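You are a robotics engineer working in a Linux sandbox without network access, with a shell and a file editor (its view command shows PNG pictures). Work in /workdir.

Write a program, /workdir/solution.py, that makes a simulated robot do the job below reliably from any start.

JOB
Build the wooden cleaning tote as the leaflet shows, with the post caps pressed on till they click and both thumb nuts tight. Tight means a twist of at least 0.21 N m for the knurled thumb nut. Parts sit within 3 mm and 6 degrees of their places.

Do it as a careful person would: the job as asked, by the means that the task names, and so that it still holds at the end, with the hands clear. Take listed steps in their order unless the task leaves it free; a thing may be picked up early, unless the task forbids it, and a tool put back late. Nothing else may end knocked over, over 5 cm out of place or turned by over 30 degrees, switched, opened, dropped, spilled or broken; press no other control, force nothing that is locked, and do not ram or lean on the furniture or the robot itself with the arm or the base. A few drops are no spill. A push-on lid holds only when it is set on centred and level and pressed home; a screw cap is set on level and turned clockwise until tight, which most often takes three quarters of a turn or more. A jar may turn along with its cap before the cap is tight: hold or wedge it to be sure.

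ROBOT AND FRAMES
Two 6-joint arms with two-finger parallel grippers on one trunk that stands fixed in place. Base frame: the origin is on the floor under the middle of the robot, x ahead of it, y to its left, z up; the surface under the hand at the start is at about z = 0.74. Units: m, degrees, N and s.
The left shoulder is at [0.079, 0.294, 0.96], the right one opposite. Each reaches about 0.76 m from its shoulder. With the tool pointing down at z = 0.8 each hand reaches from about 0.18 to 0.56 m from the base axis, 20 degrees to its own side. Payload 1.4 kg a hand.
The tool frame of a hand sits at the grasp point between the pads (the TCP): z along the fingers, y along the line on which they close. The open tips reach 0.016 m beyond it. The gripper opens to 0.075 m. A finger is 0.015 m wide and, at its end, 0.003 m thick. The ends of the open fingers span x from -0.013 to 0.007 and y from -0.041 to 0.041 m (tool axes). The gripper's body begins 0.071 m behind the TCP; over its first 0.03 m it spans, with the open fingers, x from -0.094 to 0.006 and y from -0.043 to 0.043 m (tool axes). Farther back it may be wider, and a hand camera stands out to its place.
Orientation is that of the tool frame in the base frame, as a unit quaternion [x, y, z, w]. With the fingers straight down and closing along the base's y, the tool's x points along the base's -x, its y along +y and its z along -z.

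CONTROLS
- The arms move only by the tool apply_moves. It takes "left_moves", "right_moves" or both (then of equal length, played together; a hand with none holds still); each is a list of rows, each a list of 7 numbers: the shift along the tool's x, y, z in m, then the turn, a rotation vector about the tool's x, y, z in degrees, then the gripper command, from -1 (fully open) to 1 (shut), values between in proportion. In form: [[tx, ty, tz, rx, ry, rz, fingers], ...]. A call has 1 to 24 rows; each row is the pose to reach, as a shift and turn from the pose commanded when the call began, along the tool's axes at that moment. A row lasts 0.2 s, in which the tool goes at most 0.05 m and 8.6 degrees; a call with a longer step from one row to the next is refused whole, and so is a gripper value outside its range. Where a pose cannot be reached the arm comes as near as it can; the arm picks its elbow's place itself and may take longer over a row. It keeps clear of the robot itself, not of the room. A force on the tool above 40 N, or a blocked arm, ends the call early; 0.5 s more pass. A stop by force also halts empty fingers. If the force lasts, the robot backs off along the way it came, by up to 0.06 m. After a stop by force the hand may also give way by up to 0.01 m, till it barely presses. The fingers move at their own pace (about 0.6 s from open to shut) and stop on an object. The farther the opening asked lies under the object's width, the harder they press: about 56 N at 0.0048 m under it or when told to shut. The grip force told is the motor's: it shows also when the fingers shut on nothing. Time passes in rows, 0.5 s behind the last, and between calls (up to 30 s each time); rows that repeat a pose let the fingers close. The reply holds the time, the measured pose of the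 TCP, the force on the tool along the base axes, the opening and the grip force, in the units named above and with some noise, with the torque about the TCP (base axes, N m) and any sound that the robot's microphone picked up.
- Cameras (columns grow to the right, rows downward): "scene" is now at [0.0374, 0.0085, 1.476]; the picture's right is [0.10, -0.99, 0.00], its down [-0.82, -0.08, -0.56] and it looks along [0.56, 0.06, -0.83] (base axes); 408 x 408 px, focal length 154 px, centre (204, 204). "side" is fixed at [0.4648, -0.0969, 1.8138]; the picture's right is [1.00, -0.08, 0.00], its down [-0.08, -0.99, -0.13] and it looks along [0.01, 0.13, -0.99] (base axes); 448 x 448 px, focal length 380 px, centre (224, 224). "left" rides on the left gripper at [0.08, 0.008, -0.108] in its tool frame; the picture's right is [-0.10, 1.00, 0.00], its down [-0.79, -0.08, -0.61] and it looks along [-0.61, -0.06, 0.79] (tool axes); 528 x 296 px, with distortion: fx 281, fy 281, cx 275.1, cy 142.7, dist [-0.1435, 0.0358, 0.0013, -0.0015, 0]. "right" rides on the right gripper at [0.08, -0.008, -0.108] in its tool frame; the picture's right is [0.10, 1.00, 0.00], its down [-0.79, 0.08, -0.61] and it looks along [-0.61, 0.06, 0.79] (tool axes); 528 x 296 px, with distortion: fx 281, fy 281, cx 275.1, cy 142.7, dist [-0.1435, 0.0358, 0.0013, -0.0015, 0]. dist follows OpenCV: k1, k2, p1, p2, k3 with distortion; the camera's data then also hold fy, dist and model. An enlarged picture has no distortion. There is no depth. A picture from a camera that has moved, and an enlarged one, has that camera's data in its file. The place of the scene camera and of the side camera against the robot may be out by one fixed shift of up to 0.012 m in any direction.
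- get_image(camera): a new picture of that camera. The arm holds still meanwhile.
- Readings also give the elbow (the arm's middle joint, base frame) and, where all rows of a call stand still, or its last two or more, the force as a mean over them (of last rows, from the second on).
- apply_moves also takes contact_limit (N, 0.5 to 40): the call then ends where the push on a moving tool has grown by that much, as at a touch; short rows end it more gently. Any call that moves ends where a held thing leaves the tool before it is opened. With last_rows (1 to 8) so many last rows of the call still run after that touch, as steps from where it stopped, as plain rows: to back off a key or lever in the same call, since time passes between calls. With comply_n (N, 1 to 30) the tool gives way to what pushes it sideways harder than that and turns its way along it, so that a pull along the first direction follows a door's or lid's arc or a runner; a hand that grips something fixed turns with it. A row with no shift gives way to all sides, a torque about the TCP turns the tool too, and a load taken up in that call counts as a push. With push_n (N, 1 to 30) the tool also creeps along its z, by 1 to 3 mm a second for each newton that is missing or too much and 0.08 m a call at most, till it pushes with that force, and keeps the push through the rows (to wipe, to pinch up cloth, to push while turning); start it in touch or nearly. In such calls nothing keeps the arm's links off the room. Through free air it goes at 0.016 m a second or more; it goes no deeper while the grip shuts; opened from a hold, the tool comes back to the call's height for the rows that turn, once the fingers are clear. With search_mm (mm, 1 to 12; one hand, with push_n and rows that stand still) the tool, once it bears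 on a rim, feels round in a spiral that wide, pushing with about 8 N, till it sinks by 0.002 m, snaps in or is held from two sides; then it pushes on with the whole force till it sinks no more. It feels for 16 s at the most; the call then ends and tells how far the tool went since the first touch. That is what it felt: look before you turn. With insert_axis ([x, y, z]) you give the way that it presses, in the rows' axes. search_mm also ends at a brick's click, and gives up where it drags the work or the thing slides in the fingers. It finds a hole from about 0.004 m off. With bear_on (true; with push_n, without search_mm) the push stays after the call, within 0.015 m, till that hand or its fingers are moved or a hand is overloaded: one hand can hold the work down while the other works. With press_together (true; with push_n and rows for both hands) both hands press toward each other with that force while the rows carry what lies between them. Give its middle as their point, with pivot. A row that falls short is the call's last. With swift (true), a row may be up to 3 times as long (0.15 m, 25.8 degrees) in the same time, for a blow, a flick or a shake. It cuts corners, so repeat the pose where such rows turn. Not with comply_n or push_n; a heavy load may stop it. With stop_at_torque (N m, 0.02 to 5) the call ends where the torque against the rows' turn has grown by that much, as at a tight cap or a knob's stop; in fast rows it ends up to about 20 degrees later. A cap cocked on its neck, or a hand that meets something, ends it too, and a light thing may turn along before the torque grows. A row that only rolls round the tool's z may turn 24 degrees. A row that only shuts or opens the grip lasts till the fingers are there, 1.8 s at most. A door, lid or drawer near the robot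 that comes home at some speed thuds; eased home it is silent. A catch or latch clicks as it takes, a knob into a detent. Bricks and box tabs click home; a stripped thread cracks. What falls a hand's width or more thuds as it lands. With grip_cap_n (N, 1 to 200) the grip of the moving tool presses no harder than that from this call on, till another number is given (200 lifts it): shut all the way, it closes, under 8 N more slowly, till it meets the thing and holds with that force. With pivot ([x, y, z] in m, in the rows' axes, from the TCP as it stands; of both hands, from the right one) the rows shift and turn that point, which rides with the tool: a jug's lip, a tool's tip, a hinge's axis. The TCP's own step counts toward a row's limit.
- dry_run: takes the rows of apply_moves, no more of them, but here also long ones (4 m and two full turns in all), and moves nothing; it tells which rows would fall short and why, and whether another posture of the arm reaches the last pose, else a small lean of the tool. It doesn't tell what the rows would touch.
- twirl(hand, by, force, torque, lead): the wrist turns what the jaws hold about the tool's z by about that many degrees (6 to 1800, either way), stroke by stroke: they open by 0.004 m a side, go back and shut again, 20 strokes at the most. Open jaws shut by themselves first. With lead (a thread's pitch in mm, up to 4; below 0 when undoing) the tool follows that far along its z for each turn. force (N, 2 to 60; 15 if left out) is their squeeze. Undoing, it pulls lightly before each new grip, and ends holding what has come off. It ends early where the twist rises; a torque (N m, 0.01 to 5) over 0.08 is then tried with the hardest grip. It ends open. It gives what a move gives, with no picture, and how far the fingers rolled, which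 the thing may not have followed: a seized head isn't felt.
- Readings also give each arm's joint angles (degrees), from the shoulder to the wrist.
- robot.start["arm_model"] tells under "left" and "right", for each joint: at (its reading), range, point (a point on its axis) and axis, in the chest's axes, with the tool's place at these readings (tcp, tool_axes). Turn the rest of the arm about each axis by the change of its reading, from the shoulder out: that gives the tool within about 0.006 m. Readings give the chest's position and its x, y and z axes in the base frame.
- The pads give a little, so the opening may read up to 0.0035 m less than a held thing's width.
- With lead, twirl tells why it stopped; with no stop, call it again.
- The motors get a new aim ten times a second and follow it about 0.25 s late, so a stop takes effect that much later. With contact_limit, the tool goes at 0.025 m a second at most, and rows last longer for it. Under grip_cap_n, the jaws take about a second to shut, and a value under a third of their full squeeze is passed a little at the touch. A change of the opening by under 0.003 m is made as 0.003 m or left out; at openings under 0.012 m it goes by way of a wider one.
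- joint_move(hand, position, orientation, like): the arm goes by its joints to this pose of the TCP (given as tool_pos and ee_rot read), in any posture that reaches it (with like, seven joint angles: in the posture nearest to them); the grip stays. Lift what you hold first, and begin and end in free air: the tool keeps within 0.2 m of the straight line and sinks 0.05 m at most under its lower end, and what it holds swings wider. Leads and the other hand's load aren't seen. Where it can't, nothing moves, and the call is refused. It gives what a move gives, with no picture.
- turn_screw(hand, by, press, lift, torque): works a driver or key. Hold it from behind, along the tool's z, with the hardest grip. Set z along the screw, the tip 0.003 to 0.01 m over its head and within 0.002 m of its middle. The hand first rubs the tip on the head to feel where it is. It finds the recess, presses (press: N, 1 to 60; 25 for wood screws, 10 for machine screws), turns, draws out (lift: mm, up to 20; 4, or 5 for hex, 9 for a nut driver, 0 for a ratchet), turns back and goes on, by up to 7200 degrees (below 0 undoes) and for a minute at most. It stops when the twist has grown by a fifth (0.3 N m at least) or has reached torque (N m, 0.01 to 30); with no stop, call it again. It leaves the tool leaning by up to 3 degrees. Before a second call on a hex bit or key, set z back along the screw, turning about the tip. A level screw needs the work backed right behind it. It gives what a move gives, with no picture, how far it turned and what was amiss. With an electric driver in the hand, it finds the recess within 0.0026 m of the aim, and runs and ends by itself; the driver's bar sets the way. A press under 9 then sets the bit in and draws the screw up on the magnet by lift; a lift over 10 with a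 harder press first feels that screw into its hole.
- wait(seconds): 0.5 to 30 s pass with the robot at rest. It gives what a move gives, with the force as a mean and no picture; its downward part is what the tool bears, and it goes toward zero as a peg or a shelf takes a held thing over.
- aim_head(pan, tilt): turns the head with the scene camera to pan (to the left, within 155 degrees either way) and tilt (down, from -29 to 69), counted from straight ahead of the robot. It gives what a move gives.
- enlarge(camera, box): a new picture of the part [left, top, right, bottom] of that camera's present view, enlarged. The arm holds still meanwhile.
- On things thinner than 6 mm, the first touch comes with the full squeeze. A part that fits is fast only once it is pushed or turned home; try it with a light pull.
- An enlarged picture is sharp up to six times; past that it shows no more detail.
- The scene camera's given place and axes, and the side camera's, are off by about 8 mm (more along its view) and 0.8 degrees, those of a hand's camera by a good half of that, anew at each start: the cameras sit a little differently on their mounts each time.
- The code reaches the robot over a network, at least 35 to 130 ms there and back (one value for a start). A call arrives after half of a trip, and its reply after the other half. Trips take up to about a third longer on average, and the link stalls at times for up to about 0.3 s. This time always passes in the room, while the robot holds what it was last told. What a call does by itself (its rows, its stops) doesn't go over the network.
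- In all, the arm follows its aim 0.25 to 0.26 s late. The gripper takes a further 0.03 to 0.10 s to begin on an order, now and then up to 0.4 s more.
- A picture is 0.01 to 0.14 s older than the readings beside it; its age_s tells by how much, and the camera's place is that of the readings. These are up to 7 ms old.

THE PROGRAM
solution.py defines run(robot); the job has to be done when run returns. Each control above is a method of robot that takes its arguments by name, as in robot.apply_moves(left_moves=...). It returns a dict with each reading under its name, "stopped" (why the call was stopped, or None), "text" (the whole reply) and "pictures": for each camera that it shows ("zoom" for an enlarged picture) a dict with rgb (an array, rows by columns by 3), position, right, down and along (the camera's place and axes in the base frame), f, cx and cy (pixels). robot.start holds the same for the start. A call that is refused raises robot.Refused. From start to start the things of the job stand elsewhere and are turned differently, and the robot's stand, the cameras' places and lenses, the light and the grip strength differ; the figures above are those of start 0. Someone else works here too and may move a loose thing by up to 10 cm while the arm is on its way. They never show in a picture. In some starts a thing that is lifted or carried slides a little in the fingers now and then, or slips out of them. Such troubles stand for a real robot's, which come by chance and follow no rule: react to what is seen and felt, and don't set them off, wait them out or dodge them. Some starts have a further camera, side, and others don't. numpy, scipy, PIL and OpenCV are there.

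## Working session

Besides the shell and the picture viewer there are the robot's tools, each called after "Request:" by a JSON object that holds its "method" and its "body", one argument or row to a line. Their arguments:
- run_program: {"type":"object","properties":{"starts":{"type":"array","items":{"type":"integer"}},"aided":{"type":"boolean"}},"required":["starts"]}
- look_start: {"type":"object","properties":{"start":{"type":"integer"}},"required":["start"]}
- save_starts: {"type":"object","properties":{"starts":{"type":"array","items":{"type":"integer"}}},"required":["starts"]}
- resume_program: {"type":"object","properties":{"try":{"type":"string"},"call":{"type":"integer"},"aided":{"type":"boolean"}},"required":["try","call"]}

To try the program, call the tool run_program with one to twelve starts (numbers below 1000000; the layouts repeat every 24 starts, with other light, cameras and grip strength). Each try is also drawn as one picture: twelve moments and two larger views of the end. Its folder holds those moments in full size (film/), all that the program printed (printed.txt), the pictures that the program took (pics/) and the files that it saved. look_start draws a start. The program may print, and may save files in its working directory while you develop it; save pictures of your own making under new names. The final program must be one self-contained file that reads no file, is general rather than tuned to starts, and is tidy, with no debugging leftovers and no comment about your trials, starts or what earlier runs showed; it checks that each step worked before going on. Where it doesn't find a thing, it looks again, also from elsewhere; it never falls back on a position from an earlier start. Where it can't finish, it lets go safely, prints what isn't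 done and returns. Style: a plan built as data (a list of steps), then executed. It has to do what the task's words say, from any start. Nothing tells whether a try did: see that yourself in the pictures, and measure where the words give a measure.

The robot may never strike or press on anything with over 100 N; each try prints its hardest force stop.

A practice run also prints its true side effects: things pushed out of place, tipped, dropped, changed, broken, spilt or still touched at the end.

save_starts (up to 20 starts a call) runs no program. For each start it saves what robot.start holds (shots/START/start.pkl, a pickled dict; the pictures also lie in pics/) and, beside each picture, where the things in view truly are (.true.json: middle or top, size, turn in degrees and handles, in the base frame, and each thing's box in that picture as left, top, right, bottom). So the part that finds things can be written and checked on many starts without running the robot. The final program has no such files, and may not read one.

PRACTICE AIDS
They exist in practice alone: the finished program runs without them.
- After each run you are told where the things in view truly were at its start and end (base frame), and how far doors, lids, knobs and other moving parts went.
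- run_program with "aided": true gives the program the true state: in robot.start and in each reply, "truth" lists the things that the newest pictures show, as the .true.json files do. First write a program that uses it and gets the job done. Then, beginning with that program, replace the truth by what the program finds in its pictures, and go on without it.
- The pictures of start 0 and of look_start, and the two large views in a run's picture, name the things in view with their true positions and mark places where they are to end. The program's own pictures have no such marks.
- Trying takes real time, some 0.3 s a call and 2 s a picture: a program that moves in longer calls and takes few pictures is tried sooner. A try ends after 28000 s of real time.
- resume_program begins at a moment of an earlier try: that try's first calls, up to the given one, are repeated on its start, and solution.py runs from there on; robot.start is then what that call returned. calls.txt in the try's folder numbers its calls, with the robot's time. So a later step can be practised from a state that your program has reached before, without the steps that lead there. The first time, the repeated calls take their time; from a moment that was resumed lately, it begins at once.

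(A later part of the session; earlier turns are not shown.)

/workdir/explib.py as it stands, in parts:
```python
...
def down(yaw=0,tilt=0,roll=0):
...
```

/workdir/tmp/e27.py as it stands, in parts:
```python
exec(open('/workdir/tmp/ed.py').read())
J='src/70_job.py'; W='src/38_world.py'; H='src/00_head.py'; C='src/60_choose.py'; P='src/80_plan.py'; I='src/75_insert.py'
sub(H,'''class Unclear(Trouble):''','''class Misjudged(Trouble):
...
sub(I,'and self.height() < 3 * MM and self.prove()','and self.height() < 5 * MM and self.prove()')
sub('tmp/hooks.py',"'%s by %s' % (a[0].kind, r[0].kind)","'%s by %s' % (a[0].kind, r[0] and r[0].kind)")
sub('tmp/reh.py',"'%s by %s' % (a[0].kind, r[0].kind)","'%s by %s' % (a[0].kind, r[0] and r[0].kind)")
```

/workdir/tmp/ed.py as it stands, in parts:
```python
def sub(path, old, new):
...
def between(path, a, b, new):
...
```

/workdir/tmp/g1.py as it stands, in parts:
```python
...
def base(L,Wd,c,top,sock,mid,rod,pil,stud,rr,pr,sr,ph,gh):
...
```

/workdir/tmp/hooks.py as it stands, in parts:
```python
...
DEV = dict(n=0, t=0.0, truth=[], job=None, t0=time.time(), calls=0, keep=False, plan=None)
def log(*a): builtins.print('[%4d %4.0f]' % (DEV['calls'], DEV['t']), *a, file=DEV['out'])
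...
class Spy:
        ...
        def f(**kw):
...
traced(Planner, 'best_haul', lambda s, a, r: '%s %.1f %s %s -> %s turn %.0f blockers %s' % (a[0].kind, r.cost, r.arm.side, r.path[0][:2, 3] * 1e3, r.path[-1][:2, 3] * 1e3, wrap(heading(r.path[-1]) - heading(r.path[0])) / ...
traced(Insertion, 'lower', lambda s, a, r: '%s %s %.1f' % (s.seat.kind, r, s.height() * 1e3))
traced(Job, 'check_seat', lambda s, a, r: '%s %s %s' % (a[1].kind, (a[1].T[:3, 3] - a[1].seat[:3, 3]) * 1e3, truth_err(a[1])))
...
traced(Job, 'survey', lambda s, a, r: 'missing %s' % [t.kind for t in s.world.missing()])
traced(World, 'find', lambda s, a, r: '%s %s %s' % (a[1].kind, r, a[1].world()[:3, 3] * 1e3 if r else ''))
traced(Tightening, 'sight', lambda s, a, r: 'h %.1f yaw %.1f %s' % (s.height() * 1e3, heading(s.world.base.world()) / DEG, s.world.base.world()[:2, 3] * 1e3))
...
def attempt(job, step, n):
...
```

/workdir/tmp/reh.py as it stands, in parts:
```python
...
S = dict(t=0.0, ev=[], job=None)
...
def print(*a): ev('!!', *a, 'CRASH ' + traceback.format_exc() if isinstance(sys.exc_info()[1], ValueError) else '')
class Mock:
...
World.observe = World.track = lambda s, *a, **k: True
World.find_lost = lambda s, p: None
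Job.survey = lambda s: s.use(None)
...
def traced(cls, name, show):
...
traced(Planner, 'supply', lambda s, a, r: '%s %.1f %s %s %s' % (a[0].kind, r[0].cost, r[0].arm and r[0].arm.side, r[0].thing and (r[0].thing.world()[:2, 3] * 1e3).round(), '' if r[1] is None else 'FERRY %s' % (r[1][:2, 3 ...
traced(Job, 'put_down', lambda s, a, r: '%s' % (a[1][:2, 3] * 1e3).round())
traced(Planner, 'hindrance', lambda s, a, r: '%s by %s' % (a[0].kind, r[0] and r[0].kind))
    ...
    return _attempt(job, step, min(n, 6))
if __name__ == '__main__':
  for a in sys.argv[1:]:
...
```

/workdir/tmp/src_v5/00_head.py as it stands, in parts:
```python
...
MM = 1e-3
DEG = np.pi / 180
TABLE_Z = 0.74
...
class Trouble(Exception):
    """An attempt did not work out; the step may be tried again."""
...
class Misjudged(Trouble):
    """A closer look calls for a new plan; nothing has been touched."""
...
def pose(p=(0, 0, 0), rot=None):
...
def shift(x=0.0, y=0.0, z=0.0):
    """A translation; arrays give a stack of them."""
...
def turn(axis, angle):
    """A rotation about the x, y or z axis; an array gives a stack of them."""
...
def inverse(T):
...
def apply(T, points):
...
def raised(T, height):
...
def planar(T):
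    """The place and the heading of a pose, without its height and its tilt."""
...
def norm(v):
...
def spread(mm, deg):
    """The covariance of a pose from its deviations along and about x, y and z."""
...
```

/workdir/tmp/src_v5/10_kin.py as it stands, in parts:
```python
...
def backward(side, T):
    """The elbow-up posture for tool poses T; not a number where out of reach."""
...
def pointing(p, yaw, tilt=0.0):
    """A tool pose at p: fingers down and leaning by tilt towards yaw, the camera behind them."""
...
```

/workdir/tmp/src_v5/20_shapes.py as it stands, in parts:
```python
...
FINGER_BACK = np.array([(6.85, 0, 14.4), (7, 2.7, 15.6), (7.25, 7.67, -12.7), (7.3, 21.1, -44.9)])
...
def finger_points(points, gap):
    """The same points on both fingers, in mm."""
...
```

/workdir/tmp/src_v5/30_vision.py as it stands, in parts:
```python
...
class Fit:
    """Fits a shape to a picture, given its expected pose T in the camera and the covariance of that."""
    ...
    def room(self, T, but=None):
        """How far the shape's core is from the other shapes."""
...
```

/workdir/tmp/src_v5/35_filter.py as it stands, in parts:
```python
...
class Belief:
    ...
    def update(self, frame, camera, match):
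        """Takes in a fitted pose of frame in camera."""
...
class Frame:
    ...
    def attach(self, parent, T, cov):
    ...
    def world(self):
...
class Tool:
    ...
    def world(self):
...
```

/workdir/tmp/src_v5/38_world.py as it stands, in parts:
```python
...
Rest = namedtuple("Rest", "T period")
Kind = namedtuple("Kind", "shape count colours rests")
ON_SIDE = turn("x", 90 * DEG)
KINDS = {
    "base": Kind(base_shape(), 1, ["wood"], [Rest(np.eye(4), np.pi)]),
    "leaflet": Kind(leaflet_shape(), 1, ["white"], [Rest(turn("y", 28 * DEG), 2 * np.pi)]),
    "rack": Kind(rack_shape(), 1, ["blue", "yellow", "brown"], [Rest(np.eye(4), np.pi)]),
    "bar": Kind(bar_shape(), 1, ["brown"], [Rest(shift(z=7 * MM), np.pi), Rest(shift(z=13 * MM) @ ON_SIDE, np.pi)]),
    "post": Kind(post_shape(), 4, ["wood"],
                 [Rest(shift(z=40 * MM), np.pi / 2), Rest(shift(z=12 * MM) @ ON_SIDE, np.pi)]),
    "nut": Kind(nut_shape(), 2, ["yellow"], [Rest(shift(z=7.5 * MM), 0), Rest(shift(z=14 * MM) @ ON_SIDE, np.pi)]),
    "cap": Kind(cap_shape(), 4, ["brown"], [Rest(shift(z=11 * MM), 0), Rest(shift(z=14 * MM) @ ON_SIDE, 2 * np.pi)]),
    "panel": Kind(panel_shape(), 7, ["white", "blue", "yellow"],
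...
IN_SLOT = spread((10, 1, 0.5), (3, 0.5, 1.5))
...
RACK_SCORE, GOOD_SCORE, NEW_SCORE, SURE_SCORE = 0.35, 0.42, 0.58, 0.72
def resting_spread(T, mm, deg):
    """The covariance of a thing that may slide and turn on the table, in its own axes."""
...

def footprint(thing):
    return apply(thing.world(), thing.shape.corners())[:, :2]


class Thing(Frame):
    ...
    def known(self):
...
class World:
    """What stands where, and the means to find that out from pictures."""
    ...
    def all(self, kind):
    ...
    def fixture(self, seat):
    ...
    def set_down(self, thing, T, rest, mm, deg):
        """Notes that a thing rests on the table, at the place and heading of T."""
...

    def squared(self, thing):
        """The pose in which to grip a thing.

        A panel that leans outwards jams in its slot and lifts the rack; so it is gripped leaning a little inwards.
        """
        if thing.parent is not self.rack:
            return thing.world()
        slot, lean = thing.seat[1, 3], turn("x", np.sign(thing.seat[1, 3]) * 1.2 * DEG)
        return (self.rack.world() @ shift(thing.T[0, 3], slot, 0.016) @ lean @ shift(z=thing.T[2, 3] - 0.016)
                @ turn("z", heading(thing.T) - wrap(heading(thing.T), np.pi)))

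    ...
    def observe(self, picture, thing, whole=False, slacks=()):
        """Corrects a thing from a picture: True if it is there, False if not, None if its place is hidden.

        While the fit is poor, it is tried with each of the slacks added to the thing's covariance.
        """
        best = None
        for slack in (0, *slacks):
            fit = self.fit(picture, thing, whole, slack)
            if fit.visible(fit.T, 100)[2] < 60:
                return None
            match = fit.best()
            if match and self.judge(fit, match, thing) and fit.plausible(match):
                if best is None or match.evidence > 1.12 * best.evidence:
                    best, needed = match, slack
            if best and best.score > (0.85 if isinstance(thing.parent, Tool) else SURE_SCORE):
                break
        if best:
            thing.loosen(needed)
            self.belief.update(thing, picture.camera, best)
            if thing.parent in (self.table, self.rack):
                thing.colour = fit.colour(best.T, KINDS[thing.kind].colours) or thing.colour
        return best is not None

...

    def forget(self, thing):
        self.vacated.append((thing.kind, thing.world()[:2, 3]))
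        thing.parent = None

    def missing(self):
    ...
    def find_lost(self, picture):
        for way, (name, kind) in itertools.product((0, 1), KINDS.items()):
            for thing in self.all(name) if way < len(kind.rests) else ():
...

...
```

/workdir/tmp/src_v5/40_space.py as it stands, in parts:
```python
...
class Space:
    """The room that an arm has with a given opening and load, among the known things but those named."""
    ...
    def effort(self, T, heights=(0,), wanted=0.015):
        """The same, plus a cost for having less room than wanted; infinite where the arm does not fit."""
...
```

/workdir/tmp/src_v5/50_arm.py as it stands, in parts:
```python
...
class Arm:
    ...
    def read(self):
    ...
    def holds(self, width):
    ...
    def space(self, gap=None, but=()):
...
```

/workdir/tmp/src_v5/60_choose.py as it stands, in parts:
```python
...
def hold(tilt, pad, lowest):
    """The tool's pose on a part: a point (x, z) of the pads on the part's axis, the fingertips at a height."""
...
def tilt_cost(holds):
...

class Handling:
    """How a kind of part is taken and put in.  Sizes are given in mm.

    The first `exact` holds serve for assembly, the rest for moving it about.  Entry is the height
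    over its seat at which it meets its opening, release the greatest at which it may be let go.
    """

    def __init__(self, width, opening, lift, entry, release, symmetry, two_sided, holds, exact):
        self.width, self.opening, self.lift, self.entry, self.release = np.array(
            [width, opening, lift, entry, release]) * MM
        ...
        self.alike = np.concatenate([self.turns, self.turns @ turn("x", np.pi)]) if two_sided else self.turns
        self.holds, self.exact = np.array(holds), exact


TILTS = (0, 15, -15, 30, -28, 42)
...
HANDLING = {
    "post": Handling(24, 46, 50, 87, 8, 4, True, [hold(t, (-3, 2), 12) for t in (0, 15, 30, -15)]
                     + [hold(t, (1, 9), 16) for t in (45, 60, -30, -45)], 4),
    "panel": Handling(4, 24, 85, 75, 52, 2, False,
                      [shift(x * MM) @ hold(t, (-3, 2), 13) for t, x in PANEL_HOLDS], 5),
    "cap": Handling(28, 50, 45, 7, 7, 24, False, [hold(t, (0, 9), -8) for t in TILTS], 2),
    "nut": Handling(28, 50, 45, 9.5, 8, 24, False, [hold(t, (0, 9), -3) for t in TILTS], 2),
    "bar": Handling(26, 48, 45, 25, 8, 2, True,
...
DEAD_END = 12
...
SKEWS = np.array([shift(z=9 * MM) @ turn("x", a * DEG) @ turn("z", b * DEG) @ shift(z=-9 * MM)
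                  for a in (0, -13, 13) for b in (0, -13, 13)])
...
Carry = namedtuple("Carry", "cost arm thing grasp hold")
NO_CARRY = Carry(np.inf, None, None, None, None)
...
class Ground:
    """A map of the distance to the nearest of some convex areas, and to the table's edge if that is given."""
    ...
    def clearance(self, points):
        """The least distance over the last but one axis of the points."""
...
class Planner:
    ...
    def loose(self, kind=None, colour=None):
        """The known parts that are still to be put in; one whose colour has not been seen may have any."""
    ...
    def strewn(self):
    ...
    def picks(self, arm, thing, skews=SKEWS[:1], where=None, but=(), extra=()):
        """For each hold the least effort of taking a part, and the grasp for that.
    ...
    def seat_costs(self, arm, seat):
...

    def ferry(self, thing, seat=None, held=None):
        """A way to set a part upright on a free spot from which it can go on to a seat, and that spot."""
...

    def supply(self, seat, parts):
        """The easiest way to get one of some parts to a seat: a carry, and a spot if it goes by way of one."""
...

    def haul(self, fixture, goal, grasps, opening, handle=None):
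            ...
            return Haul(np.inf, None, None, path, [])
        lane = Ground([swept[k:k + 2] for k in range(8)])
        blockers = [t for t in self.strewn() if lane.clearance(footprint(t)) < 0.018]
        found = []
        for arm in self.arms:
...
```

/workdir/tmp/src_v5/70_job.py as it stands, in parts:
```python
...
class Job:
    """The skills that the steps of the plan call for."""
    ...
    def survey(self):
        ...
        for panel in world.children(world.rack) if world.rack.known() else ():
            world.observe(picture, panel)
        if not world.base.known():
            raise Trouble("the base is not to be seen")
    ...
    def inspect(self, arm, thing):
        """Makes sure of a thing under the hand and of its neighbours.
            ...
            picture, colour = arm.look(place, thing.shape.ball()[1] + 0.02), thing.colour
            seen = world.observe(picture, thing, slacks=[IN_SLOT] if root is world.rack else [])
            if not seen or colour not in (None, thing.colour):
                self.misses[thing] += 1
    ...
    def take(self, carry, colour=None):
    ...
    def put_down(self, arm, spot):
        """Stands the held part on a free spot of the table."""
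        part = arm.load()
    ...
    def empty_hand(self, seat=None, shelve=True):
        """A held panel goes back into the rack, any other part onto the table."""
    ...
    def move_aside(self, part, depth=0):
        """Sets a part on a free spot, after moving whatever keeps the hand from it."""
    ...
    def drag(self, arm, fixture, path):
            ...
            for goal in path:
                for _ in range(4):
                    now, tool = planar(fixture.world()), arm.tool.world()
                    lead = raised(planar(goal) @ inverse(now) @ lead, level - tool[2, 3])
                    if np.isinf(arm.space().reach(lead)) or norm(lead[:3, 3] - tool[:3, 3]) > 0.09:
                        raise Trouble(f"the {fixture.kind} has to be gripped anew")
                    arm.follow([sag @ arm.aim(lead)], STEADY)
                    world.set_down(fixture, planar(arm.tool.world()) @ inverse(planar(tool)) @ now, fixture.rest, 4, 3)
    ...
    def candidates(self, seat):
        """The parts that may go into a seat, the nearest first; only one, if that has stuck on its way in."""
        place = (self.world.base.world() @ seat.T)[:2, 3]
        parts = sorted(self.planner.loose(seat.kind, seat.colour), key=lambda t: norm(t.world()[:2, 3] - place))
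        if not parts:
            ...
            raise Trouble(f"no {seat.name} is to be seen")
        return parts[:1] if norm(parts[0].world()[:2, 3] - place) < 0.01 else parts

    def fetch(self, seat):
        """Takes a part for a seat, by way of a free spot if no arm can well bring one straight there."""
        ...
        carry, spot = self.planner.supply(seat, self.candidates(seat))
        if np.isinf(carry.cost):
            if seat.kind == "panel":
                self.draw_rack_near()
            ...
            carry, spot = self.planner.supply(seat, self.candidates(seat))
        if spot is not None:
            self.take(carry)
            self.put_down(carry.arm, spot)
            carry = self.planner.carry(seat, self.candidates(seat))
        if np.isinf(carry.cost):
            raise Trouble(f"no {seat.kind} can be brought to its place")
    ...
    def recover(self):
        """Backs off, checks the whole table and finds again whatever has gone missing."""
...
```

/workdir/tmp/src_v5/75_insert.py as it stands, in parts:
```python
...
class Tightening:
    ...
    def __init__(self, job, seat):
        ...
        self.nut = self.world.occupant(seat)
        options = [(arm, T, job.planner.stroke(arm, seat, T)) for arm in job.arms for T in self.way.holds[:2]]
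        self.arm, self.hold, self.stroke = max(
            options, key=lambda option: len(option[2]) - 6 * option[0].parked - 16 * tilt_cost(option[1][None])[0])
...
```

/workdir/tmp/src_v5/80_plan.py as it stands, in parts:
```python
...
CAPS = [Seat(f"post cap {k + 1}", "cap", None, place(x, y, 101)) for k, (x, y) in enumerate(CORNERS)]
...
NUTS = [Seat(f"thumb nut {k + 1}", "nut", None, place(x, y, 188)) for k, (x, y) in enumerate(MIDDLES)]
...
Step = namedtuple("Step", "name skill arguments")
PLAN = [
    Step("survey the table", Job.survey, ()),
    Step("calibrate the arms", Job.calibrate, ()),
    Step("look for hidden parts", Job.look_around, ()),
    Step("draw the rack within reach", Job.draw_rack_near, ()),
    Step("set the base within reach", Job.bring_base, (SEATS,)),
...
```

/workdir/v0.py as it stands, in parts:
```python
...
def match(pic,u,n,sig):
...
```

```bash
cd /workdir && cat tmp/off.py; cat > tmp/t1.py <<'E'
exec(open('/workdir/tmp/reh.py').read().replace("if __name__ == '__main__':","if 0:"))
S.update(which=(14,0)); job=Job(Mock()); W=job.world
for t in W.things:
    if t.kind in HANDLING and t.kind!='panel': t.parent=None
arm=job.arms[1]; sp=arm.space(.05)
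for h in (5.5,9.5,14):
  print_=builtins.print
  for pad in ((0,9),(2,11)):
    out=[]
    for tilt in (-50,-45,-42,-39,-36,-33,42,45,48,51,54,57,60):
        T=pointing(np.array([.4,-.25,TABLE_Z+h*MM]),np.arange(24)*15*DEG,tilt*DEG)@shift(-pad[0]*MM,0,-pad[1]*MM)
        q=backward('right',T); room,_=sp.room(q)
        tips=apply(T[0],np.vstack(finger_points(FINGER_BACK[1:2],.05))*MM)[:,2].min()-TABLE_Z
        out.append('%d:%.0f/%.0f(%d)'%(tilt,room.max()*1e3,tips*1e3,np.isfinite(sp.effort(T,(0,.045))).sum()))
    print_(h,pad,' '.join(out))
E
OMP_NUM_THREADS=1 python3 tmp/t1.py; grep -n "FINGER_" src/20_shapes.py src/00_head.py src/10_kin.py | head; sed -n '/^def pointing/,/^$/p' src/*.py
```

```text
import glob,pickle,sys,time,os
exec(''.join(open(f).read() for f in sorted(glob.glob('/workdir/src/*.py'))))
np.set_printoptions(precision=1,suppress=True,linewidth=200)
sys.path.insert(0,'/workdir')
class R: pass
def world(s):
    """world from the true state saved for a start, or from the survey of run 007"""
    f=f'/workdir/tmp/W{s}.pkl'
    if not os.path.exists(f):
        import json
        from PIL import Image
        d=[d for d in sorted(glob.glob(f'/workdir/runs/*_start{s}')) if len(glob.glob(d+'/pics/*zoom.json'))>=8][-1];W=World()
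        data=stitch([{**json.load(open(g)),'rgb':np.array(Image.open(g[:-4]+'png').convert('RGB'))} for g in sorted(glob.glob(d+'/pics/*zoom.json'))[:8]])
        W.head=Camera(W.belief,W.floor,camera_pose(data),spread((6,6,9),.6));pic=Picture(data,W.head);W.map_table(pic);W.find_lost(pic)
        [W.observe(pic,p) for p in W.all('panel')]
        pickle.dump([(t.kind,t.T,t.colour,t.parent is not None, KINDS[t.kind].rests.index(t.rest) if 0 else 0) for t in W.things[:-1]]+[W.table_edges],open(f,'wb'))
    D=pickle.load(open(f,'rb'));W=World();W.table_edges=D[-1]
    for t,(k,T,c,ok,_) in zip(W.things,D[:-1]):
        t.colour=c
        if ok and k!='panel': t.attach(W.table,T,spread(1,1))
    r=R();r.start=pickle.load(open('/workdir/shots/0/start.pkl','rb'))
    arms=[Arm(r,W,x) for x in SIDES]
    return W,arms,Planner(W,arms)
5.5 (0, 9) -50:-18/7(0) -45:-8/6(0) -42:-1/5(0) -39:-1/5(0) -36:-1/4(0) -33:-1/4(0) 42:-4/-4(0) 45:-4/-4(0) 48:-4/-4(0) 51:-4/-4(0) 54:-11/-4(0) 57:-20/-4(0) 60:-28/-4(0)
5.5 (2, 11) -50:-18/6(0) -45:-8/6(0) -42:-1/5(0) -39:-0/5(0) -36:-0/5(0) -33:-0/4(0) 42:-1/-1(0) 45:-1/-1(0) 48:-1/-1(0) 51:-1/-1(0) 54:-9/-1(0) 57:-17/-1(0) 60:-25/-1(0)
9.5 (0, 9) -50:-14/11(0) -45:-4/10(0) -42:3/9(10) -39:9/9(12) -36:11/8(12) -33:13/8(14) 42:21/-0(12) 45:17/-0(12) 48:9/-0(12) 51:1/-0(0) 54:-7/-0(0) 57:-16/0(0) 60:-24/0(0)
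9.5 (2, 11) -50:-14/10(0) -45:-4/10(0) -42:3/9(10) -39:9/9(12) -36:11/9(12) -33:13/8(14) 42:24/3(12) 45:20/3(12) 48:12/3(12) 51:3/3(12) 54:-5/3(0) 57:-13/3(0) 60:-21/3(0)
14 (0, 9) -50:-10/15(0) -45:1/14(0) -42:7/14(10) -39:13/13(12) -36:15/13(12) -33:17/12(14) 42:25/4(12) 45:21/4(12) 48:13/4(12) 51:5/4(12) 54:-3/4(0) 57:-11/5(0) 60:-19/5(0)
14 (2, 11) -50:-10/15(0) -45:1/14(0) -42:7/14(10) -39:14/14(12) -36:16/13(12) -33:18/13(13) 42:28/7(12) 45:24/7(12) 48:16/7(12) 51:8/7(12) 54:-0/7(0) 57:-8/7(0) 60:-16/7(0)
src/20_shapes.py:226:FINGER_BACK = np.array([(6.85, 0, 14.4), (7, 2.7, 15.6), (7.25, 7.67, -12.7), (7.3, 21.1, -44.9)])
src/20_shapes.py:227:FINGER_FRONT = np.array([(6.85, 0, 14.4), (-3.3, 0, 14.4), (-15.9, 0, 1.35), (-22.7, 0.5, -6.1), (-38, 1.5, -23.15)])
src/20_shapes.py:228:FINGER_ROOT = np.array([(20, 0, -68), (20, 24, -68), (-60, 0, -50), (-60, 24, -60)])
src/20_shapes.py:238:    for outline in finger_points(FINGER_BACK, gap) + finger_points(FINGER_FRONT, gap):
def pointing(p, yaw, tilt=0.0):
    """A tool pose at p: fingers down and leaning by tilt towards yaw, the camera behind them."""
    p = np.asarray(p)
    return shift(p[..., 0], p[..., 1], p[..., 2]) @ turn("z", yaw) @ turn("y", np.pi - np.asarray(tilt))
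```

```bash
cd /workdir && sed -n '/^def heading/,/^$/p;/^def planar/,/^$/p;/^def raised/,/^$/p;/^def spread/,/^$/p' src/00_head.py; grep -n "set_down\|\.rest\b\|\.rests" src/*.py | cut -c1-170; ls runs/027_start62/pics | sed -n '1,3p;1000,1003p'; sed -n '1002,1005p' runs/027_start62/calls.txt | cut -c1-200; sed -n '/^class Frame/,/^class Tool/p' src/35_filter.py
```

```text
def raised(T, height):
    return shift(z=height) @ T

def heading(T):
    return np.arctan2(T[..., 1, 0], T[..., 0, 0])

def planar(T):
    """The place and the heading of a pose, without its height and its tilt."""
    return shift(T[0, 3], T[1, 3]) @ turn("z", heading(T))

def spread(mm, deg):
    """The covariance of a pose from its deviations along and about x, y and z."""
    return np.diag(np.r_[np.broadcast_to(mm, 3) * MM, np.broadcast_to(deg, 3) * DEG] ** 2)

src/38_world.py:44:        self.rest = KINDS[kind].rests[0] if kind in KINDS else None
src/38_world.py:91:    def set_down(self, thing, T, rest, mm, deg):
src/38_world.py:93:        thing.rest = rest
src/38_world.py:154:        slacks = [resting_spread(thing.T, mm, 8 if thing.rest.period else 0) for mm in (7, max(7, length / 5))]
src/38_world.py:201:            self.set_down(thing, shift(*seed) @ turn("z", yaw), rest, 0.6 * cell / MM, 0.4 * step / DEG)
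src/38_world.py:214:            self.set_down(thing, picture.camera.world() @ match.T @ inverse(rest.T), rest, 30, 10)
src/38_world.py:231:            for thing in self.all(name) if way < len(kind.rests) else ():
src/38_world.py:232:                if thing.parent is None and not self.find(picture, thing, kind.rests[way]):
src/60_choose.py:207:        return self.world.table.world() @ T[some] @ KINDS[thing.kind].rests[0].T, cost[some]
src/70_job.py:208:        self.world.set_down(part, part.world(), KINDS[part.kind].rests[0], 2, 3)
src/70_job.py:263:        self.world.set_down(fixture, fixture.world(), fixture.rest, 3, 2)
src/70_job.py:282:                    world.set_down(fixture, planar(arm.tool.world()) @ inverse(planar(tool)) @ now, fixture.rest, 4, 3)
000_left.json
000_left.png
000_right.json
1002 1540.0 s apply_moves
1003 1540.0 s get_image
1004 1540.2 s enlarge
1005 1541.1 s apply_moves
class Frame:
    """An estimated pose T in a parent frame."""

    def __init__(self, belief, parent, T, cov):
        self.belief, self.parent, self.T = belief, parent, T
        self.at = belief.add(self, cov)

    def attach(self, parent, T, cov):
        self.parent, self.T = parent, T
        self.belief.reset(self.at, cov)

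    def loosen(self, cov):
        self.belief.cov[self.at, self.at] += cov

    def correct(self, change):
        if change.any():
            self.T = self.T @ from_twist(change)

    def world(self):
        return self.parent.world() @ self.T if self.parent else self.T

    def locate(self):
        T, J = self.parent.locate() if self.parent else (np.eye(4), np.zeros((6, len(self.belief.cov))))
        J[:, self.at] += adjoint(T @ self.T)
        return T @ self.T, J


class Camera(Frame):
    """A camera's frame, and its colour cast once that has been measured."""

    cast = None


class Tool:
```

```bash
cd /workdir && cat > tmp/e28.py <<'E'
exec(open('/workdir/tmp/ed.py').read())
w='src/38_world.py'
sub(w,'''ON_SIDE = turn("x", 90 * DEG)
''','''ON_SIDE = turn("x", 90 * DEG)


def round_rests(height):
    """A cap or a nut upright, on its rim and upside down."""
    return [Rest(shift(z=z * MM) @ turn("y", angle * DEG), period)
            for z, angle, period in ((height, 0, 0), (14, 90, 2 * np.pi), (height, 180, 0))]


''')
sub(w,'''[Rest(shift(z=7.5 * MM), 0), Rest(shift(z=14 * MM) @ ON_SIDE, np.pi)]),''','round_rests(7.5)),')
sub(w,'''[Rest(shift(z=11 * MM), 0), Rest(shift(z=14 * MM) @ ON_SIDE, 2 * np.pi)]),''','round_rests(11)),')
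between(w,'    def set_down(','    def squared(','''    def set_down(self, thing, T, mm, deg):
        """Notes that a thing rests on the table, in the pose nearest to T in which it can."""
        thing.rest = rest = nearest_rest(thing.kind, T)
        T = planar(T @ inverse(rest.T)) @ rest.T
        thing.attach(self.table, T, resting_spread(T, mm, deg if rest.period else 0.1))

''')
sub(w,'''def footprint(thing):''','''def nearest_rest(kind, T):
    return max(KINDS[kind].rests, key=lambda rest: rest.T[2, :3] @ T[2, :3])


def footprint(thing):''')
sub(w,'self.set_down(thing, shift(*seed) @ turn("z", yaw), rest, 0.6','self.set_down(thing, shift(*seed) @ turn("z", yaw) @ rest.T, 0.6')
sub(w,'picture.camera.world() @ match.T @ inverse(rest.T), rest, 30, 10)','picture.camera.world() @ match.T, 30, 10)')
sub(w,'itertools.product((0, 1), KINDS.items())','itertools.product(range(3), KINDS.items())')
sub(w,'''            if thing.parent in (self.table, self.rack):
''','''            if thing.parent in (self.table, self.rack) and (best.score > NEW_SCORE or thing.colour is None):
''')
sub(w,'''    def forget(self, thing):''','''    def turned_over(self, picture, part):
        """Notes and tells whether a loose cap or nut fits a picture plainly better the other way round."""
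        fit, over = self.fit(picture, part, slack=spread((1.5, 1.5, 4), 1)), turn("x", np.pi)
        matches = [Fit(picture, part.shape, fit.T @ T, fit.cov, fit.others).best() for T in (np.eye(4), over)]
        if not all(matches) or matches[1].score < max(matches[0].score + 0.04, NEW_SCORE):
            return False
        self.set_down(part, picture.camera.world() @ matches[1].T, 3, 5)
        return True

    def forget(self, thing):''')

j='src/70_job.py'
sub(j,'''            world.observe(picture, panel)
''','''            world.observe(picture, panel, slacks=[IN_SLOT])
''')
sub(j,'self.world.set_down(part, part.world(), KINDS[part.kind].rests[0], 2, 3)','self.world.set_down(part, part.world(), 2, 3)')
sub(j,'self.world.set_down(fixture, fixture.world(), fixture.rest, 3, 2)','self.world.set_down(fixture, fixture.world(), 3, 2)')
sub(j,'@ now, fixture.rest, 4, 3)','@ now, 4, 3)')
sub(j,'''            seen = world.observe(picture, thing, slacks=[IN_SLOT] if root is world.rack else [])
''','''            if len(KINDS[thing.kind].rests) > 2 and world.turned_over(picture, thing):
                raise Misjudged(f"the {thing.kind} lies the other way round")
            seen = world.observe(picture, thing, slacks=[IN_SLOT] if root is world.rack else [])
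''')
between(j,'        place = (self.world.base.world() @ seat.T)[:2, 3]\n        parts = sorted','        return parts[:1]','''        place, loose = (self.world.base.world() @ seat.T)[:2, 3], self.planner.loose
        if not loose(seat.kind, seat.colour) and all(thing.kind != seat.kind for thing in self.world.missing()):
            for part in loose(seat.kind):
                part.colour = None
        parts = sorted(loose(seat.kind, seat.colour), key=lambda t: norm(t.world()[:2, 3] - place))
        if not parts:
            raise Trouble(f"no {seat.name} is to be seen")
''')
sub(j,'''        if spot is not None:
            self.take(carry)
            self.put_down(carry.arm, spot)
            carry = self.planner.carry(seat, self.candidates(seat))
''','''        while spot is not None:
            self.take(carry)
            self.put_down(carry.arm, spot)
            if carry.thing.rest is KINDS[seat.kind].rests[0]:
                carry, spot = self.planner.carry(seat, self.candidates(seat)), None
            else:
                carry, spot = self.planner.ferry(carry.thing, seat)
''')
sub(j,'"""Stands the held part on a free spot of the table."""','"""Sets the held part down on a free spot of the table."""')

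c='src/60_choose.py'
sub(c,'''class Handling:
    """How a kind of part is taken and put in.  Sizes are given in mm.

    The first `exact` holds serve for assembly, the rest for moving it about.  Entry is the height
    over its seat at which it meets its opening, release the greatest at which it may be let go.
    """

    def __init__(self, width, opening, lift, entry, release, symmetry, two_sided, holds, exact):
''','''def rolls(kind, rim):
    """Holds by the rim that take an overturned cap or nut a quarter turn towards upright, and how it lands then.

    The hand cannot lean through a full quarter turn over the table, so the part tips the last few degrees by itself.
    """
    rests = [rest.T for rest in KINDS[kind].rests]
    return [(shift(z=rim * MM) @ pose(rot=before[:3, :3].T) @ pointing(np.zeros(3), yaw * DEG, tilt * DEG)
             @ shift(-MM, 0, -10 * MM), inverse(rests[0]) @ raised(after, 1.2 * MM) @ turn("y", 9 * DEG))
            for after, before in zip(rests, rests[1:]) for yaw, tilt in ((0, -36), (180, 45))]


class Handling:
    """How a kind of part is taken and put in.  Sizes are given in mm.

    The first `exact` holds serve for assembly, the rest for moving it about; each has a landing, the pose
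    in which it sets the part down as seen from the upright one.  Entry is the height over its seat at which
    the part meets its opening, release the greatest at which it may be let go.
    """

    def __init__(self, width, opening, lift, entry, release, symmetry, two_sided, holds, exact, rolling=()):
''')
sub(c,'''        self.holds, self.exact = np.array(holds), exact
''','''        self.holds, self.landings = np.swapaxes([(T, np.eye(4)) for T in holds] + list(rolling), 0, 1)
        self.exact = exact
''')
sub(c,'for t in TILTS], 2),\n    "nut"','for t in TILTS], 2, rolls("cap", -3)),\n    "nut"')
sub(c,'[hold(t, (0, 9), -3) for t in TILTS], 2),','[hold(t, (0, 9), -5) for t in TILTS], 2, rolls("nut", 1.5)),')
between(c,'    def ferry(','    def supply(','''    def going_on(self, thing, spot, later):
        """The effort of taking a part on from where it comes to rest; `later` has each arm's further cost by hold."""
        rest = nearest_rest(thing.kind, spot)
        where = self.world.table.world() @ planar(spot @ inverse(rest.T)) @ rest.T
        upright = rest is KINDS[thing.kind].rests[0]
        return min(DEAD_END, *((self.picks(arm, thing, where=where)[0] + (later[arm] if upright else 0)).min()
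                               for arm in self.arms))

    def ferry(self, thing, seat=None, held=None):
        """A way to set a part on a free spot from which it can go on to a seat, and its pose there."""
        way = HANDLING[thing.kind]
        spots, spot_costs = self.spots(thing)
        onward, later, options = np.full(spot_costs.shape, np.inf), {}, []
        for arm in self.arms:
            space = arm.space(way.opening, [thing])
            reach = np.array([space.reach(spots @ T, (0, way.lift)) for T in way.landings @ way.holds])
            later[arm] = self.seat_costs(arm, seat) if seat else np.where(np.arange(len(reach)) < way.exact, 0, np.inf)
            onward = np.minimum(onward, (reach + (later[arm] + tilt_cost(way.holds))[:, None, None]).min(0))
            if held is None:
                options += [(Carry(cost, arm, thing, grasp, T), landing, costs) for cost, grasp, T, landing, costs
                            in zip(*self.picks(arm, thing, SKEWS), way.holds, way.landings, reach) if np.isfinite(cost)]
            elif held is arm:
                T = inverse(thing.T)
                landing = way.landings[norm(way.holds[:, 2, :3] - T[2, :3]).argmin()]
                options.append((Carry(0, arm, thing, T, T), landing, space.reach(spots @ landing @ T, (0, way.lift))))
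        step = max(1, 12 // len(way.turns))
        onward = np.minimum(np.min([np.roll(onward, k, 1) for k in range(0, 12, step)], 0), DEAD_END)
        spot_costs = spot_costs + 2 * norm(spots[..., :2, 3] - thing.world()[:2, 3])
        guesses = np.array([carry.cost + costs for carry, _, costs in options] + [spot_costs + np.inf])
        guesses += spot_costs + onward
        best, best_spot = NO_CARRY, None
        for _ in range(40):
            k, *at = np.unravel_index(guesses.argmin(), guesses.shape)
            if guesses.min() >= best.cost - 0.2:
                break
            carry, spot = options[k][0], spots[tuple(at)] @ options[k][1]
            space = Space(self.world, carry.arm.tool, way.opening, but=[thing])
            setting = space.effort((spot @ carry.hold)[None], (0, way.lift / 2, way.lift))[0]
            going_on = self.going_on(thing, spot, later)
            cost = carry.cost + spot_costs[tuple(at)] + setting + going_on
            if cost < best.cost:
                best, best_spot = carry._replace(cost=cost), spot
            around = norm(spots[:, 0, :2, 3] - spot[:2, 3]) < 0.04
            guesses[:, around] += min(max(going_on - onward[tuple(at)], 0), 1)
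            guesses[k, around, at[1]] += 1
        return best, best_spot

''')
i='src/75_insert.py'
sub(i,'''for arm in job.arms for T in self.way.holds[:2]]''','''for arm in job.arms
                   for T in raised(self.way.holds[:2], 2 * MM)]''')
E
python3 tmp/e28.py && cat > tmp/t2.py <<'E'
exec(open('/workdir/tmp/reh.py').read().replace("if __name__ == '__main__':","if 0:"))
for kind in ('nut','cap'):
  way=HANDLING[kind]
  for T,L in list(zip(way.holds,way.landings))[6:]:
    E=KINDS[kind].rests[0].T@L@T
    tips=apply(E,np.vstack(finger_points(FINGER_BACK[1:2],.05))*MM)[:,2].min()
    builtins.print(kind,'end tilt %.0f tips %.1f'%(np.arccos(-E[2,2])/DEG,tips*1e3))
for kind,xy,r in (('nut',(.452,-.122),2),('nut',(.3,.2),2),('nut',(.55,-.3),1),('cap',(.35,-.3),2),('cap',(.25,-.2),1),('nut',(.21,-.3),2),('nut',(.62,-.15),2)):
    S.update(which=(14,0),t=0.); job=Job(Mock()); W=job.world
    for t in W.things:
        if t.kind in HANDLING and t.kind!='panel': t.parent=None
    W.base.T=shift(.345,.1)@turn('z',1.57) if xy[1]<0 else shift(.42,-.05)
    n=W.all(kind)[0]; W.set_down(n,shift(*xy)@turn('z',1.)@KINDS[kind].rests[r].T,1,1)
    builtins.print('=====',kind,xy,r)
    try: job.fetch(NUTS[0] if kind=='nut' else CAPS[0])
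    except Trouble as e: builtins.print('TROUBLE',e)
E
OMP_NUM_THREADS=1 python3 tmp/t2.py -v
```

```text
nut end tilt 45 tips 2.0
nut end tilt 36 tips 9.2
nut end tilt 45 tips 6.8
nut end tilt 36 tips 14.0
cap end tilt 45 tips 1.0
cap end tilt 36 tips 8.2
cap end tilt 45 tips 7.5
cap end tilt 36 tips 14.7
===== nut (0.452, -0.122) 2
[   0]    supply nut 22.8 right [ 452. -122.] FERRY [ 450. -160.] (1.0)Traceback (most recent call last):
  File "/workdir/tmp/t2.py", line 15, in <module>
    try: job.fetch(NUTS[0] if kind=='nut' else CAPS[0])
         ~~~~~~~~~^^^^^^^^^^^^^^^^^^^^^^^^^^^^^^^^^^^^^
  File "<string>", line 2134, in fetch
  File "<string>", line 1962, in take
  File "<string>", line 47, in seize
  File "<string>", line 1948, in seize
  File "<string>", line 1885, in inspect
  File "<string>", line 957, in turned_over
  File "<string>", line 906, in fit
AttributeError: 'NoneType' object has no attribute 'camera'
```

```bash
cd /workdir && python3 - <<'E'
exec(open('/workdir/tmp/ed.py').read())
sub('src/60_choose.py','way.landings[norm(way.holds[:, 2, :3] - T[2, :3]).argmin()]','way.landings[(way.holds * T)[:, :3, :3].sum((1, 2)).argmax()]')
sub('tmp/reh.py','World.find_lost = lambda s, p: None','World.find_lost = World.turned_over = lambda s, *a: None')
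sub('tmp/reh.py',"traced(Job, 'put_down', lambda s, a, r: '%s' % (a[1][:2, 3] * 1e3).round())","traced(Job, 'put_down', lambda s, a, r: '%s up %.2f %s' % ((a[1][:2, 3] * 1e3).round(), a[1][2, 2], a[0].side))\ntraced(Planner, 'ferry', lambda s, a, r: r[0].arm and a[0].T[2, 2] < .5 and 'cost %.1f pick tilt %.0f' % (r[0].cost, np.arccos(-(a[0].world() @ r[0].grasp)[2, 2]) / DEG))")
E
OMP_NUM_THREADS=1 python3 tmp/t2.py -v | tail -n +9
```

```text
===== nut (0.452, -0.122) 2
[   0]    ferry cost 22.8 pick tilt 45 (1.0)
[   0]    supply nut 22.8 right [ 452. -122.] FERRY [ 450. -160.] (1.0)
[  27]    put_down [ 450. -160.] up -0.16 right (0.2)
[  27]    ferry cost 3.1 pick tilt 45 (0.6)
[  62]    put_down [510. 115.] up 0.99 left (0.3)
===== nut (0.3, 0.2) 2
[   0]    ferry cost 23.3 pick tilt 45 (1.0)
[   0]    supply nut 23.3 left [300. 200.] FERRY [310. 290.] (1.0)
[  25]    put_down [310. 290.] up -0.16 left (0.3)
[  25]    ferry cost 3.7 pick tilt 45 (0.4)
[  46]    put_down [310. 290.] up 0.99 left (0.4)
===== nut (0.55, -0.3) 1
[   0]    ferry cost 34.5 pick tilt 54 (0.7)
[   0]    supply nut 34.5 right [ 550. -300.] FERRY [ 410. -310.] (0.7)
[  26]    put_down [ 410. -310.] up -0.16 right (0.3)
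[  26]    ferry cost 3.8 pick tilt 36 (0.5)
[  49]    put_down [ 310. -110.] up 0.99 right (0.3)
===== cap (0.35, -0.3) 2
[   0]    ferry cost 23.1 pick tilt 45 (0.6)
[   0]    supply cap 23.1 right [ 350. -300.] FERRY [ 350. -110.] (0.7)
[  25]    put_down [ 350. -110.] up -0.16 right (0.2)
[  25]    ferry cost 2.7 pick tilt 45 (0.8)
[  45]    put_down [ 330. -110.] up 0.99 right (0.4)
===== cap (0.25, -0.2) 1
[   0]    ferry cost 3.3 pick tilt 45 (0.9)
[   0]    supply cap 3.3 left [ 250. -200.] FERRY [350. -85.] (0.9)
[  28]    put_down [350. -85.] up 0.99 left (0.3)
===== nut (0.21, -0.3) 2
[   0]    ferry cost 26.0 pick tilt 45 (0.9)
[   0]    supply nut 26.0 left [ 210. -300.] FERRY [ 410. -110.] (0.9)
[  32]    put_down [ 410. -110.] up -0.16 left (0.4)
[  32]    ferry cost 2.7 pick tilt 45 (0.5)
[  65]    put_down [ 330. -110.] up 0.99 right (0.3)
===== nut (0.62, -0.15) 2
[   0]    supply nut inf None None  (0.4)
[   0]    hindrance nut by None (0.1)
TROUBLE there is no way to get at a nut
```

```bash
cd /workdir && python3 - <<'E'
exec(open('/workdir/tmp/ed.py').read())
c='src/60_choose.py'
between(c,'def rolls(','class Handling:','''def rolls(kind, rim):
    """Holds, with their landings, that move an overturned cap or nut as it lies or roll it towards upright.

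    The hand cannot lean through a full quarter turn over the table, so the part tips the last degrees by itself.
    """
    rests = [rest.T for rest in KINDS[kind].rests]
    for after, before in zip(rests, rests[1:]):
        rolled = raised(after, 1.2 * MM) @ turn("y", 9 * DEG)
        for yaw, tilt, landing in ((0, -36, rolled), (180, 45, rolled), (0, 0, before)):
            grasp = pose(rot=before[:3, :3].T) @ pointing(np.zeros(3), yaw * DEG, tilt * DEG) @ shift(-MM, 0, -10 * MM)
            yield raised(grasp, rim * MM), inverse(rests[0]) @ landing


''')
sub(c,'rolls("cap", -3)','rolls("cap", -2)')
j='src/70_job.py'
sub(j,'''        while spot is not None:
            self.take(carry)
            self.put_down(carry.arm, spot)
''','''        for _ in range(4):
            if spot is None:
                break
            self.take(carry)
            self.put_down(carry.arm, spot)
''')
sub(j,'''        if np.isinf(carry.cost):
            raise Trouble(f"no {seat.kind} can be''','''        if np.isinf(carry.cost) or spot is not None:
            raise Trouble(f"no {seat.kind} can be''')
sub('tmp/t2.py',"('nut',(.62,-.15),2))","('nut',(.62,-.45),2),('nut',(.345,-.06),2),('nut',(.345,-.06),1),('nut',(.445,.0),2),('nut',(.2,-.05),1),('nut',(.2,-.05),2))")
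E
OMP_NUM_THREADS=1 python3 tmp/t2.py -v
```

```text
nut end tilt 45 tips 2.0
nut end tilt 36 tips 9.2
nut end tilt 0 tips 8.4
nut end tilt 45 tips 6.8
nut end tilt 36 tips 14.0
nut end tilt 0 tips 0.4
cap end tilt 45 tips 2.0
cap end tilt 36 tips 9.2
cap end tilt 0 tips 8.4
cap end tilt 45 tips 7.3
cap end tilt 36 tips 14.5
cap end tilt 0 tips 7.4
===== nut (0.452, -0.122) 2
[   0]    ferry cost 22.8 pick tilt 45 (1.2)
[   0]    supply nut 22.8 right [ 452. -122.] FERRY [ 450. -160.] (1.2)
[  27]    put_down [ 450. -160.] up -0.16 right (0.3)
[  27]    ferry cost 3.1 pick tilt 45 (0.7)
[  62]    put_down [510. 115.] up 0.99 left (0.3)
===== nut (0.3, 0.2) 2
[   0]    ferry cost 23.3 pick tilt 45 (1.2)
[   0]    supply nut 23.3 left [300. 200.] FERRY [310. 290.] (1.2)
[  25]    put_down [310. 290.] up -0.16 left (0.3)
[  25]    ferry cost 3.7 pick tilt 45 (0.4)
[  46]    put_down [310. 290.] up 0.99 left (0.3)
===== nut (0.55, -0.3) 1
[   0]    ferry cost 14.7 pick tilt 0 (0.9)
[   0]    supply nut 14.7 right [ 550. -300.] FERRY [ 530. -360.] (0.9)
[  22]    put_down [ 530. -360.] up 0.00 right (0.2)
[  22]    ferry cost 3.2 pick tilt 45 (0.4)
[  48]    put_down [ 530. -360.] up 0.99 right (0.3)
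===== cap (0.35, -0.3) 2
[   0]    ferry cost 23.1 pick tilt 45 (0.9)
[   0]    supply cap 23.1 right [ 350. -300.] FERRY [ 350. -110.] (0.9)
[  26]    put_down [ 350. -110.] up -0.16 right (0.3)
[  26]    ferry cost 2.6 pick tilt 45 (0.5)
[  45]    put_down [ 330. -110.] up 0.99 right (0.3)
===== cap (0.25, -0.2) 1
[   0]    ferry cost 3.2 pick tilt 45 (0.9)
[   0]    supply cap 3.2 left [ 250. -200.] FERRY [350. -85.] (1.0)
[  28]    put_down [350. -85.] up 0.99 left (0.3)
===== nut (0.21, -0.3) 2
[   0]    ferry cost 26.0 pick tilt 45 (1.1)
[   0]    supply nut 26.0 left [ 210. -300.] FERRY [ 410. -110.] (1.1)
[  32]    put_down [ 410. -110.] up -0.16 left (0.4)
[  32]    ferry cost 2.7 pick tilt 45 (0.5)
[  65]    put_down [ 330. -110.] up 0.99 right (0.3)
===== nut (0.62, -0.45) 2
[   0]    ferry cost 23.4 pick tilt 45 (0.8)
[   0]    supply nut 23.4 right [ 620. -450.] FERRY [ 490. -310.] (0.8)
[  27]    put_down [ 490. -310.] up -0.16 right (0.3)
[  27]    ferry cost 3.3 pick tilt 45 (0.5)
[  47]    put_down [ 330. -110.] up 0.99 right (0.2)
===== nut (0.345, -0.06) 2
[   0]    ferry cost 22.8 pick tilt 45 (1.3)
[   0]    supply nut 22.8 right [345. -60.] FERRY [ 330. -110.] (1.4)
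[  26]    put_down [ 330. -110.] up -0.16 right (0.4)
[  26]    ferry cost 2.9 pick tilt 45 (0.8)
[  58]    put_down [350. -85.] up 0.99 left (0.4)
===== nut (0.345, -0.06) 1
[   0]    ferry cost 13.9 pick tilt 0 (0.8)
[   0]    supply nut 13.9 right [345. -60.] FERRY [ 530. -135.] (0.9)
[  24]    put_down [ 530. -135.] up 0.00 right (0.4)
[  24]    ferry cost 2.9 pick tilt 45 (0.5)
[  49]    put_down [ 330. -110.] up 0.99 right (0.3)
===== nut (0.445, 0.0) 2
[   0]    supply nut inf None None  (0.9)
[   0]    hindrance nut by base (0.1)
[   0]    best_haul base 13.8 left [420. -50.] -> [395. 200.] turn 0 blockers ['nut'] (0.3)
[   0]    hindrance nut by base (0.1)
TROUBLE there is no way to move the base
===== nut (0.2, -0.05) 1
[   0]    ferry cost 10.1 pick tilt 46 (0.8)
[   0]    supply nut 10.1 left [200. -50.] FERRY [350. -85.] (0.8)
[  30]    put_down [350. -85.] up 0.99 left (0.4)
===== nut (0.2, -0.05) 2
[   0]    ferry cost 24.7 pick tilt 45 (1.3)
[   0]    supply nut 24.7 right [200. -50.] FERRY [ 310. -110.] (1.3)
[  30]    put_down [ 310. -110.] up -0.16 right (0.4)
[  30]    ferry cost 3.0 pick tilt 45 (0.8)
[  62]    put_down [350. -85.] up 0.99 left (0.4)
```

```bash
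cd /workdir && python3 - <<'E'
exec(open('/workdir/tmp/ed.py').read())
c='src/60_choose.py'
sub(c,'''        lane = Ground([swept[k:k + 2] for k in range(8)])
        blockers = [t for t in self.strewn() if lane.clearance(footprint(t)) < 0.018]
''','''        lane, here = Ground([swept[k:k + 2] for k in range(8)]), Ground(swept[:1])
        blockers = [t for t in self.strewn()
                    if lane.clearance(footprint(t)) < np.clip(here.clearance(footprint(t)) - 3 * MM, MM, 0.018)]
''')
h='tmp/hooks.py'
sub(h,"traced(Insertion, 'lower',","""_over = World.turned_over
def turned_over(s, pic, part):
    DEV['fits'] = []; up = part.T[2, 2]; r = _over(s, pic, part)
    log('  OVER', part.kind, 'up %.0f' % up, r, ['s%.2f e%d' % (m.score, m.evidence) for _, m in DEV['fits']]); return r
World.turned_over = turned_over
traced(Insertion, 'lower',""")
sub(h,"'%s %s %s' % (a[1].kind, r, a[1].world()[:3, 3] * 1e3 if r else '')","'%s up %.0f %s %s' % (a[1].kind, a[2].T[2, 2], r, a[1].world()[:3, 3] * 1e3 if r else '')")
E
cat > tmp/flip.py <<'E'

def back_rolls(kind, rim):
    rests = [rest.T for rest in KINDS[kind].rests]
    for before, after in zip(rests, rests[1:]):
        for yaw, tilt in ((0, 45), (180, -36)):
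            grasp = pose(rot=before[:3, :3].T) @ pointing(np.zeros(3), yaw * DEG, tilt * DEG) @ shift(-MM, 0, -10 * MM)
            yield raised(grasp, rim * MM), inverse(rests[0]) @ raised(after, 1.2 * MM) @ turn("y", -9 * DEG)
def overturn(job, kind, k, goal):
    normal, part = HANDLING[kind], job.world.all(kind)[k]
    for _ in range(3):
        job.empty_hand()
        n = [r is part.rest for r in KINDS[kind].rests].index(True)
        if n >= goal: break
        HANDLING[kind] = Handling(28, 50, 45, 7, 7, 24, False, [], 2, list(back_rolls(kind, 1.5 if kind == 'nut' else -2))[2 * n:2 * n + 2])
        try: carry, spot = job.planner.ferry(part)
        finally: HANDLING[kind] = normal
        if spot is None: log('cannot overturn'); return
        job.take(carry); job.put_down(carry.arm, spot)
    log('OVERTURNED', kind, part.world()[:3, 3] * 1e3, part.T[2, 2]); part.parent = None
    job.recover()
def stand_up(job, kind, k):
    part = job.world.all(kind)[k]; job.empty_hand()
    if not part.known(): raise Trouble('lost')
    for _ in range(4):
        job.move_aside(part)
        if part.rest is KINDS[kind].rests[0]:
            arm = min(job.arms, key=lambda a: a.parked); job.inspect(arm, part); log('UPRIGHT', kind); return
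def soft(fn):
    def f(job, *a):
        attempt(job, Step(fn.__name__, fn, a), 5)
    return f
DEV['plan'] = PLAN[:3] + [Step('x', soft(f), a) for kind, k, g in (('nut', 0, 2), ('nut', 1, 1), ('cap', 0, 2)) for f, a in ((overturn, (kind, k, g)), (stand_up, (kind, k)))]
E
./build.sh tmp/hooks.py tmp/flip.py
```

```text
built 2736
```

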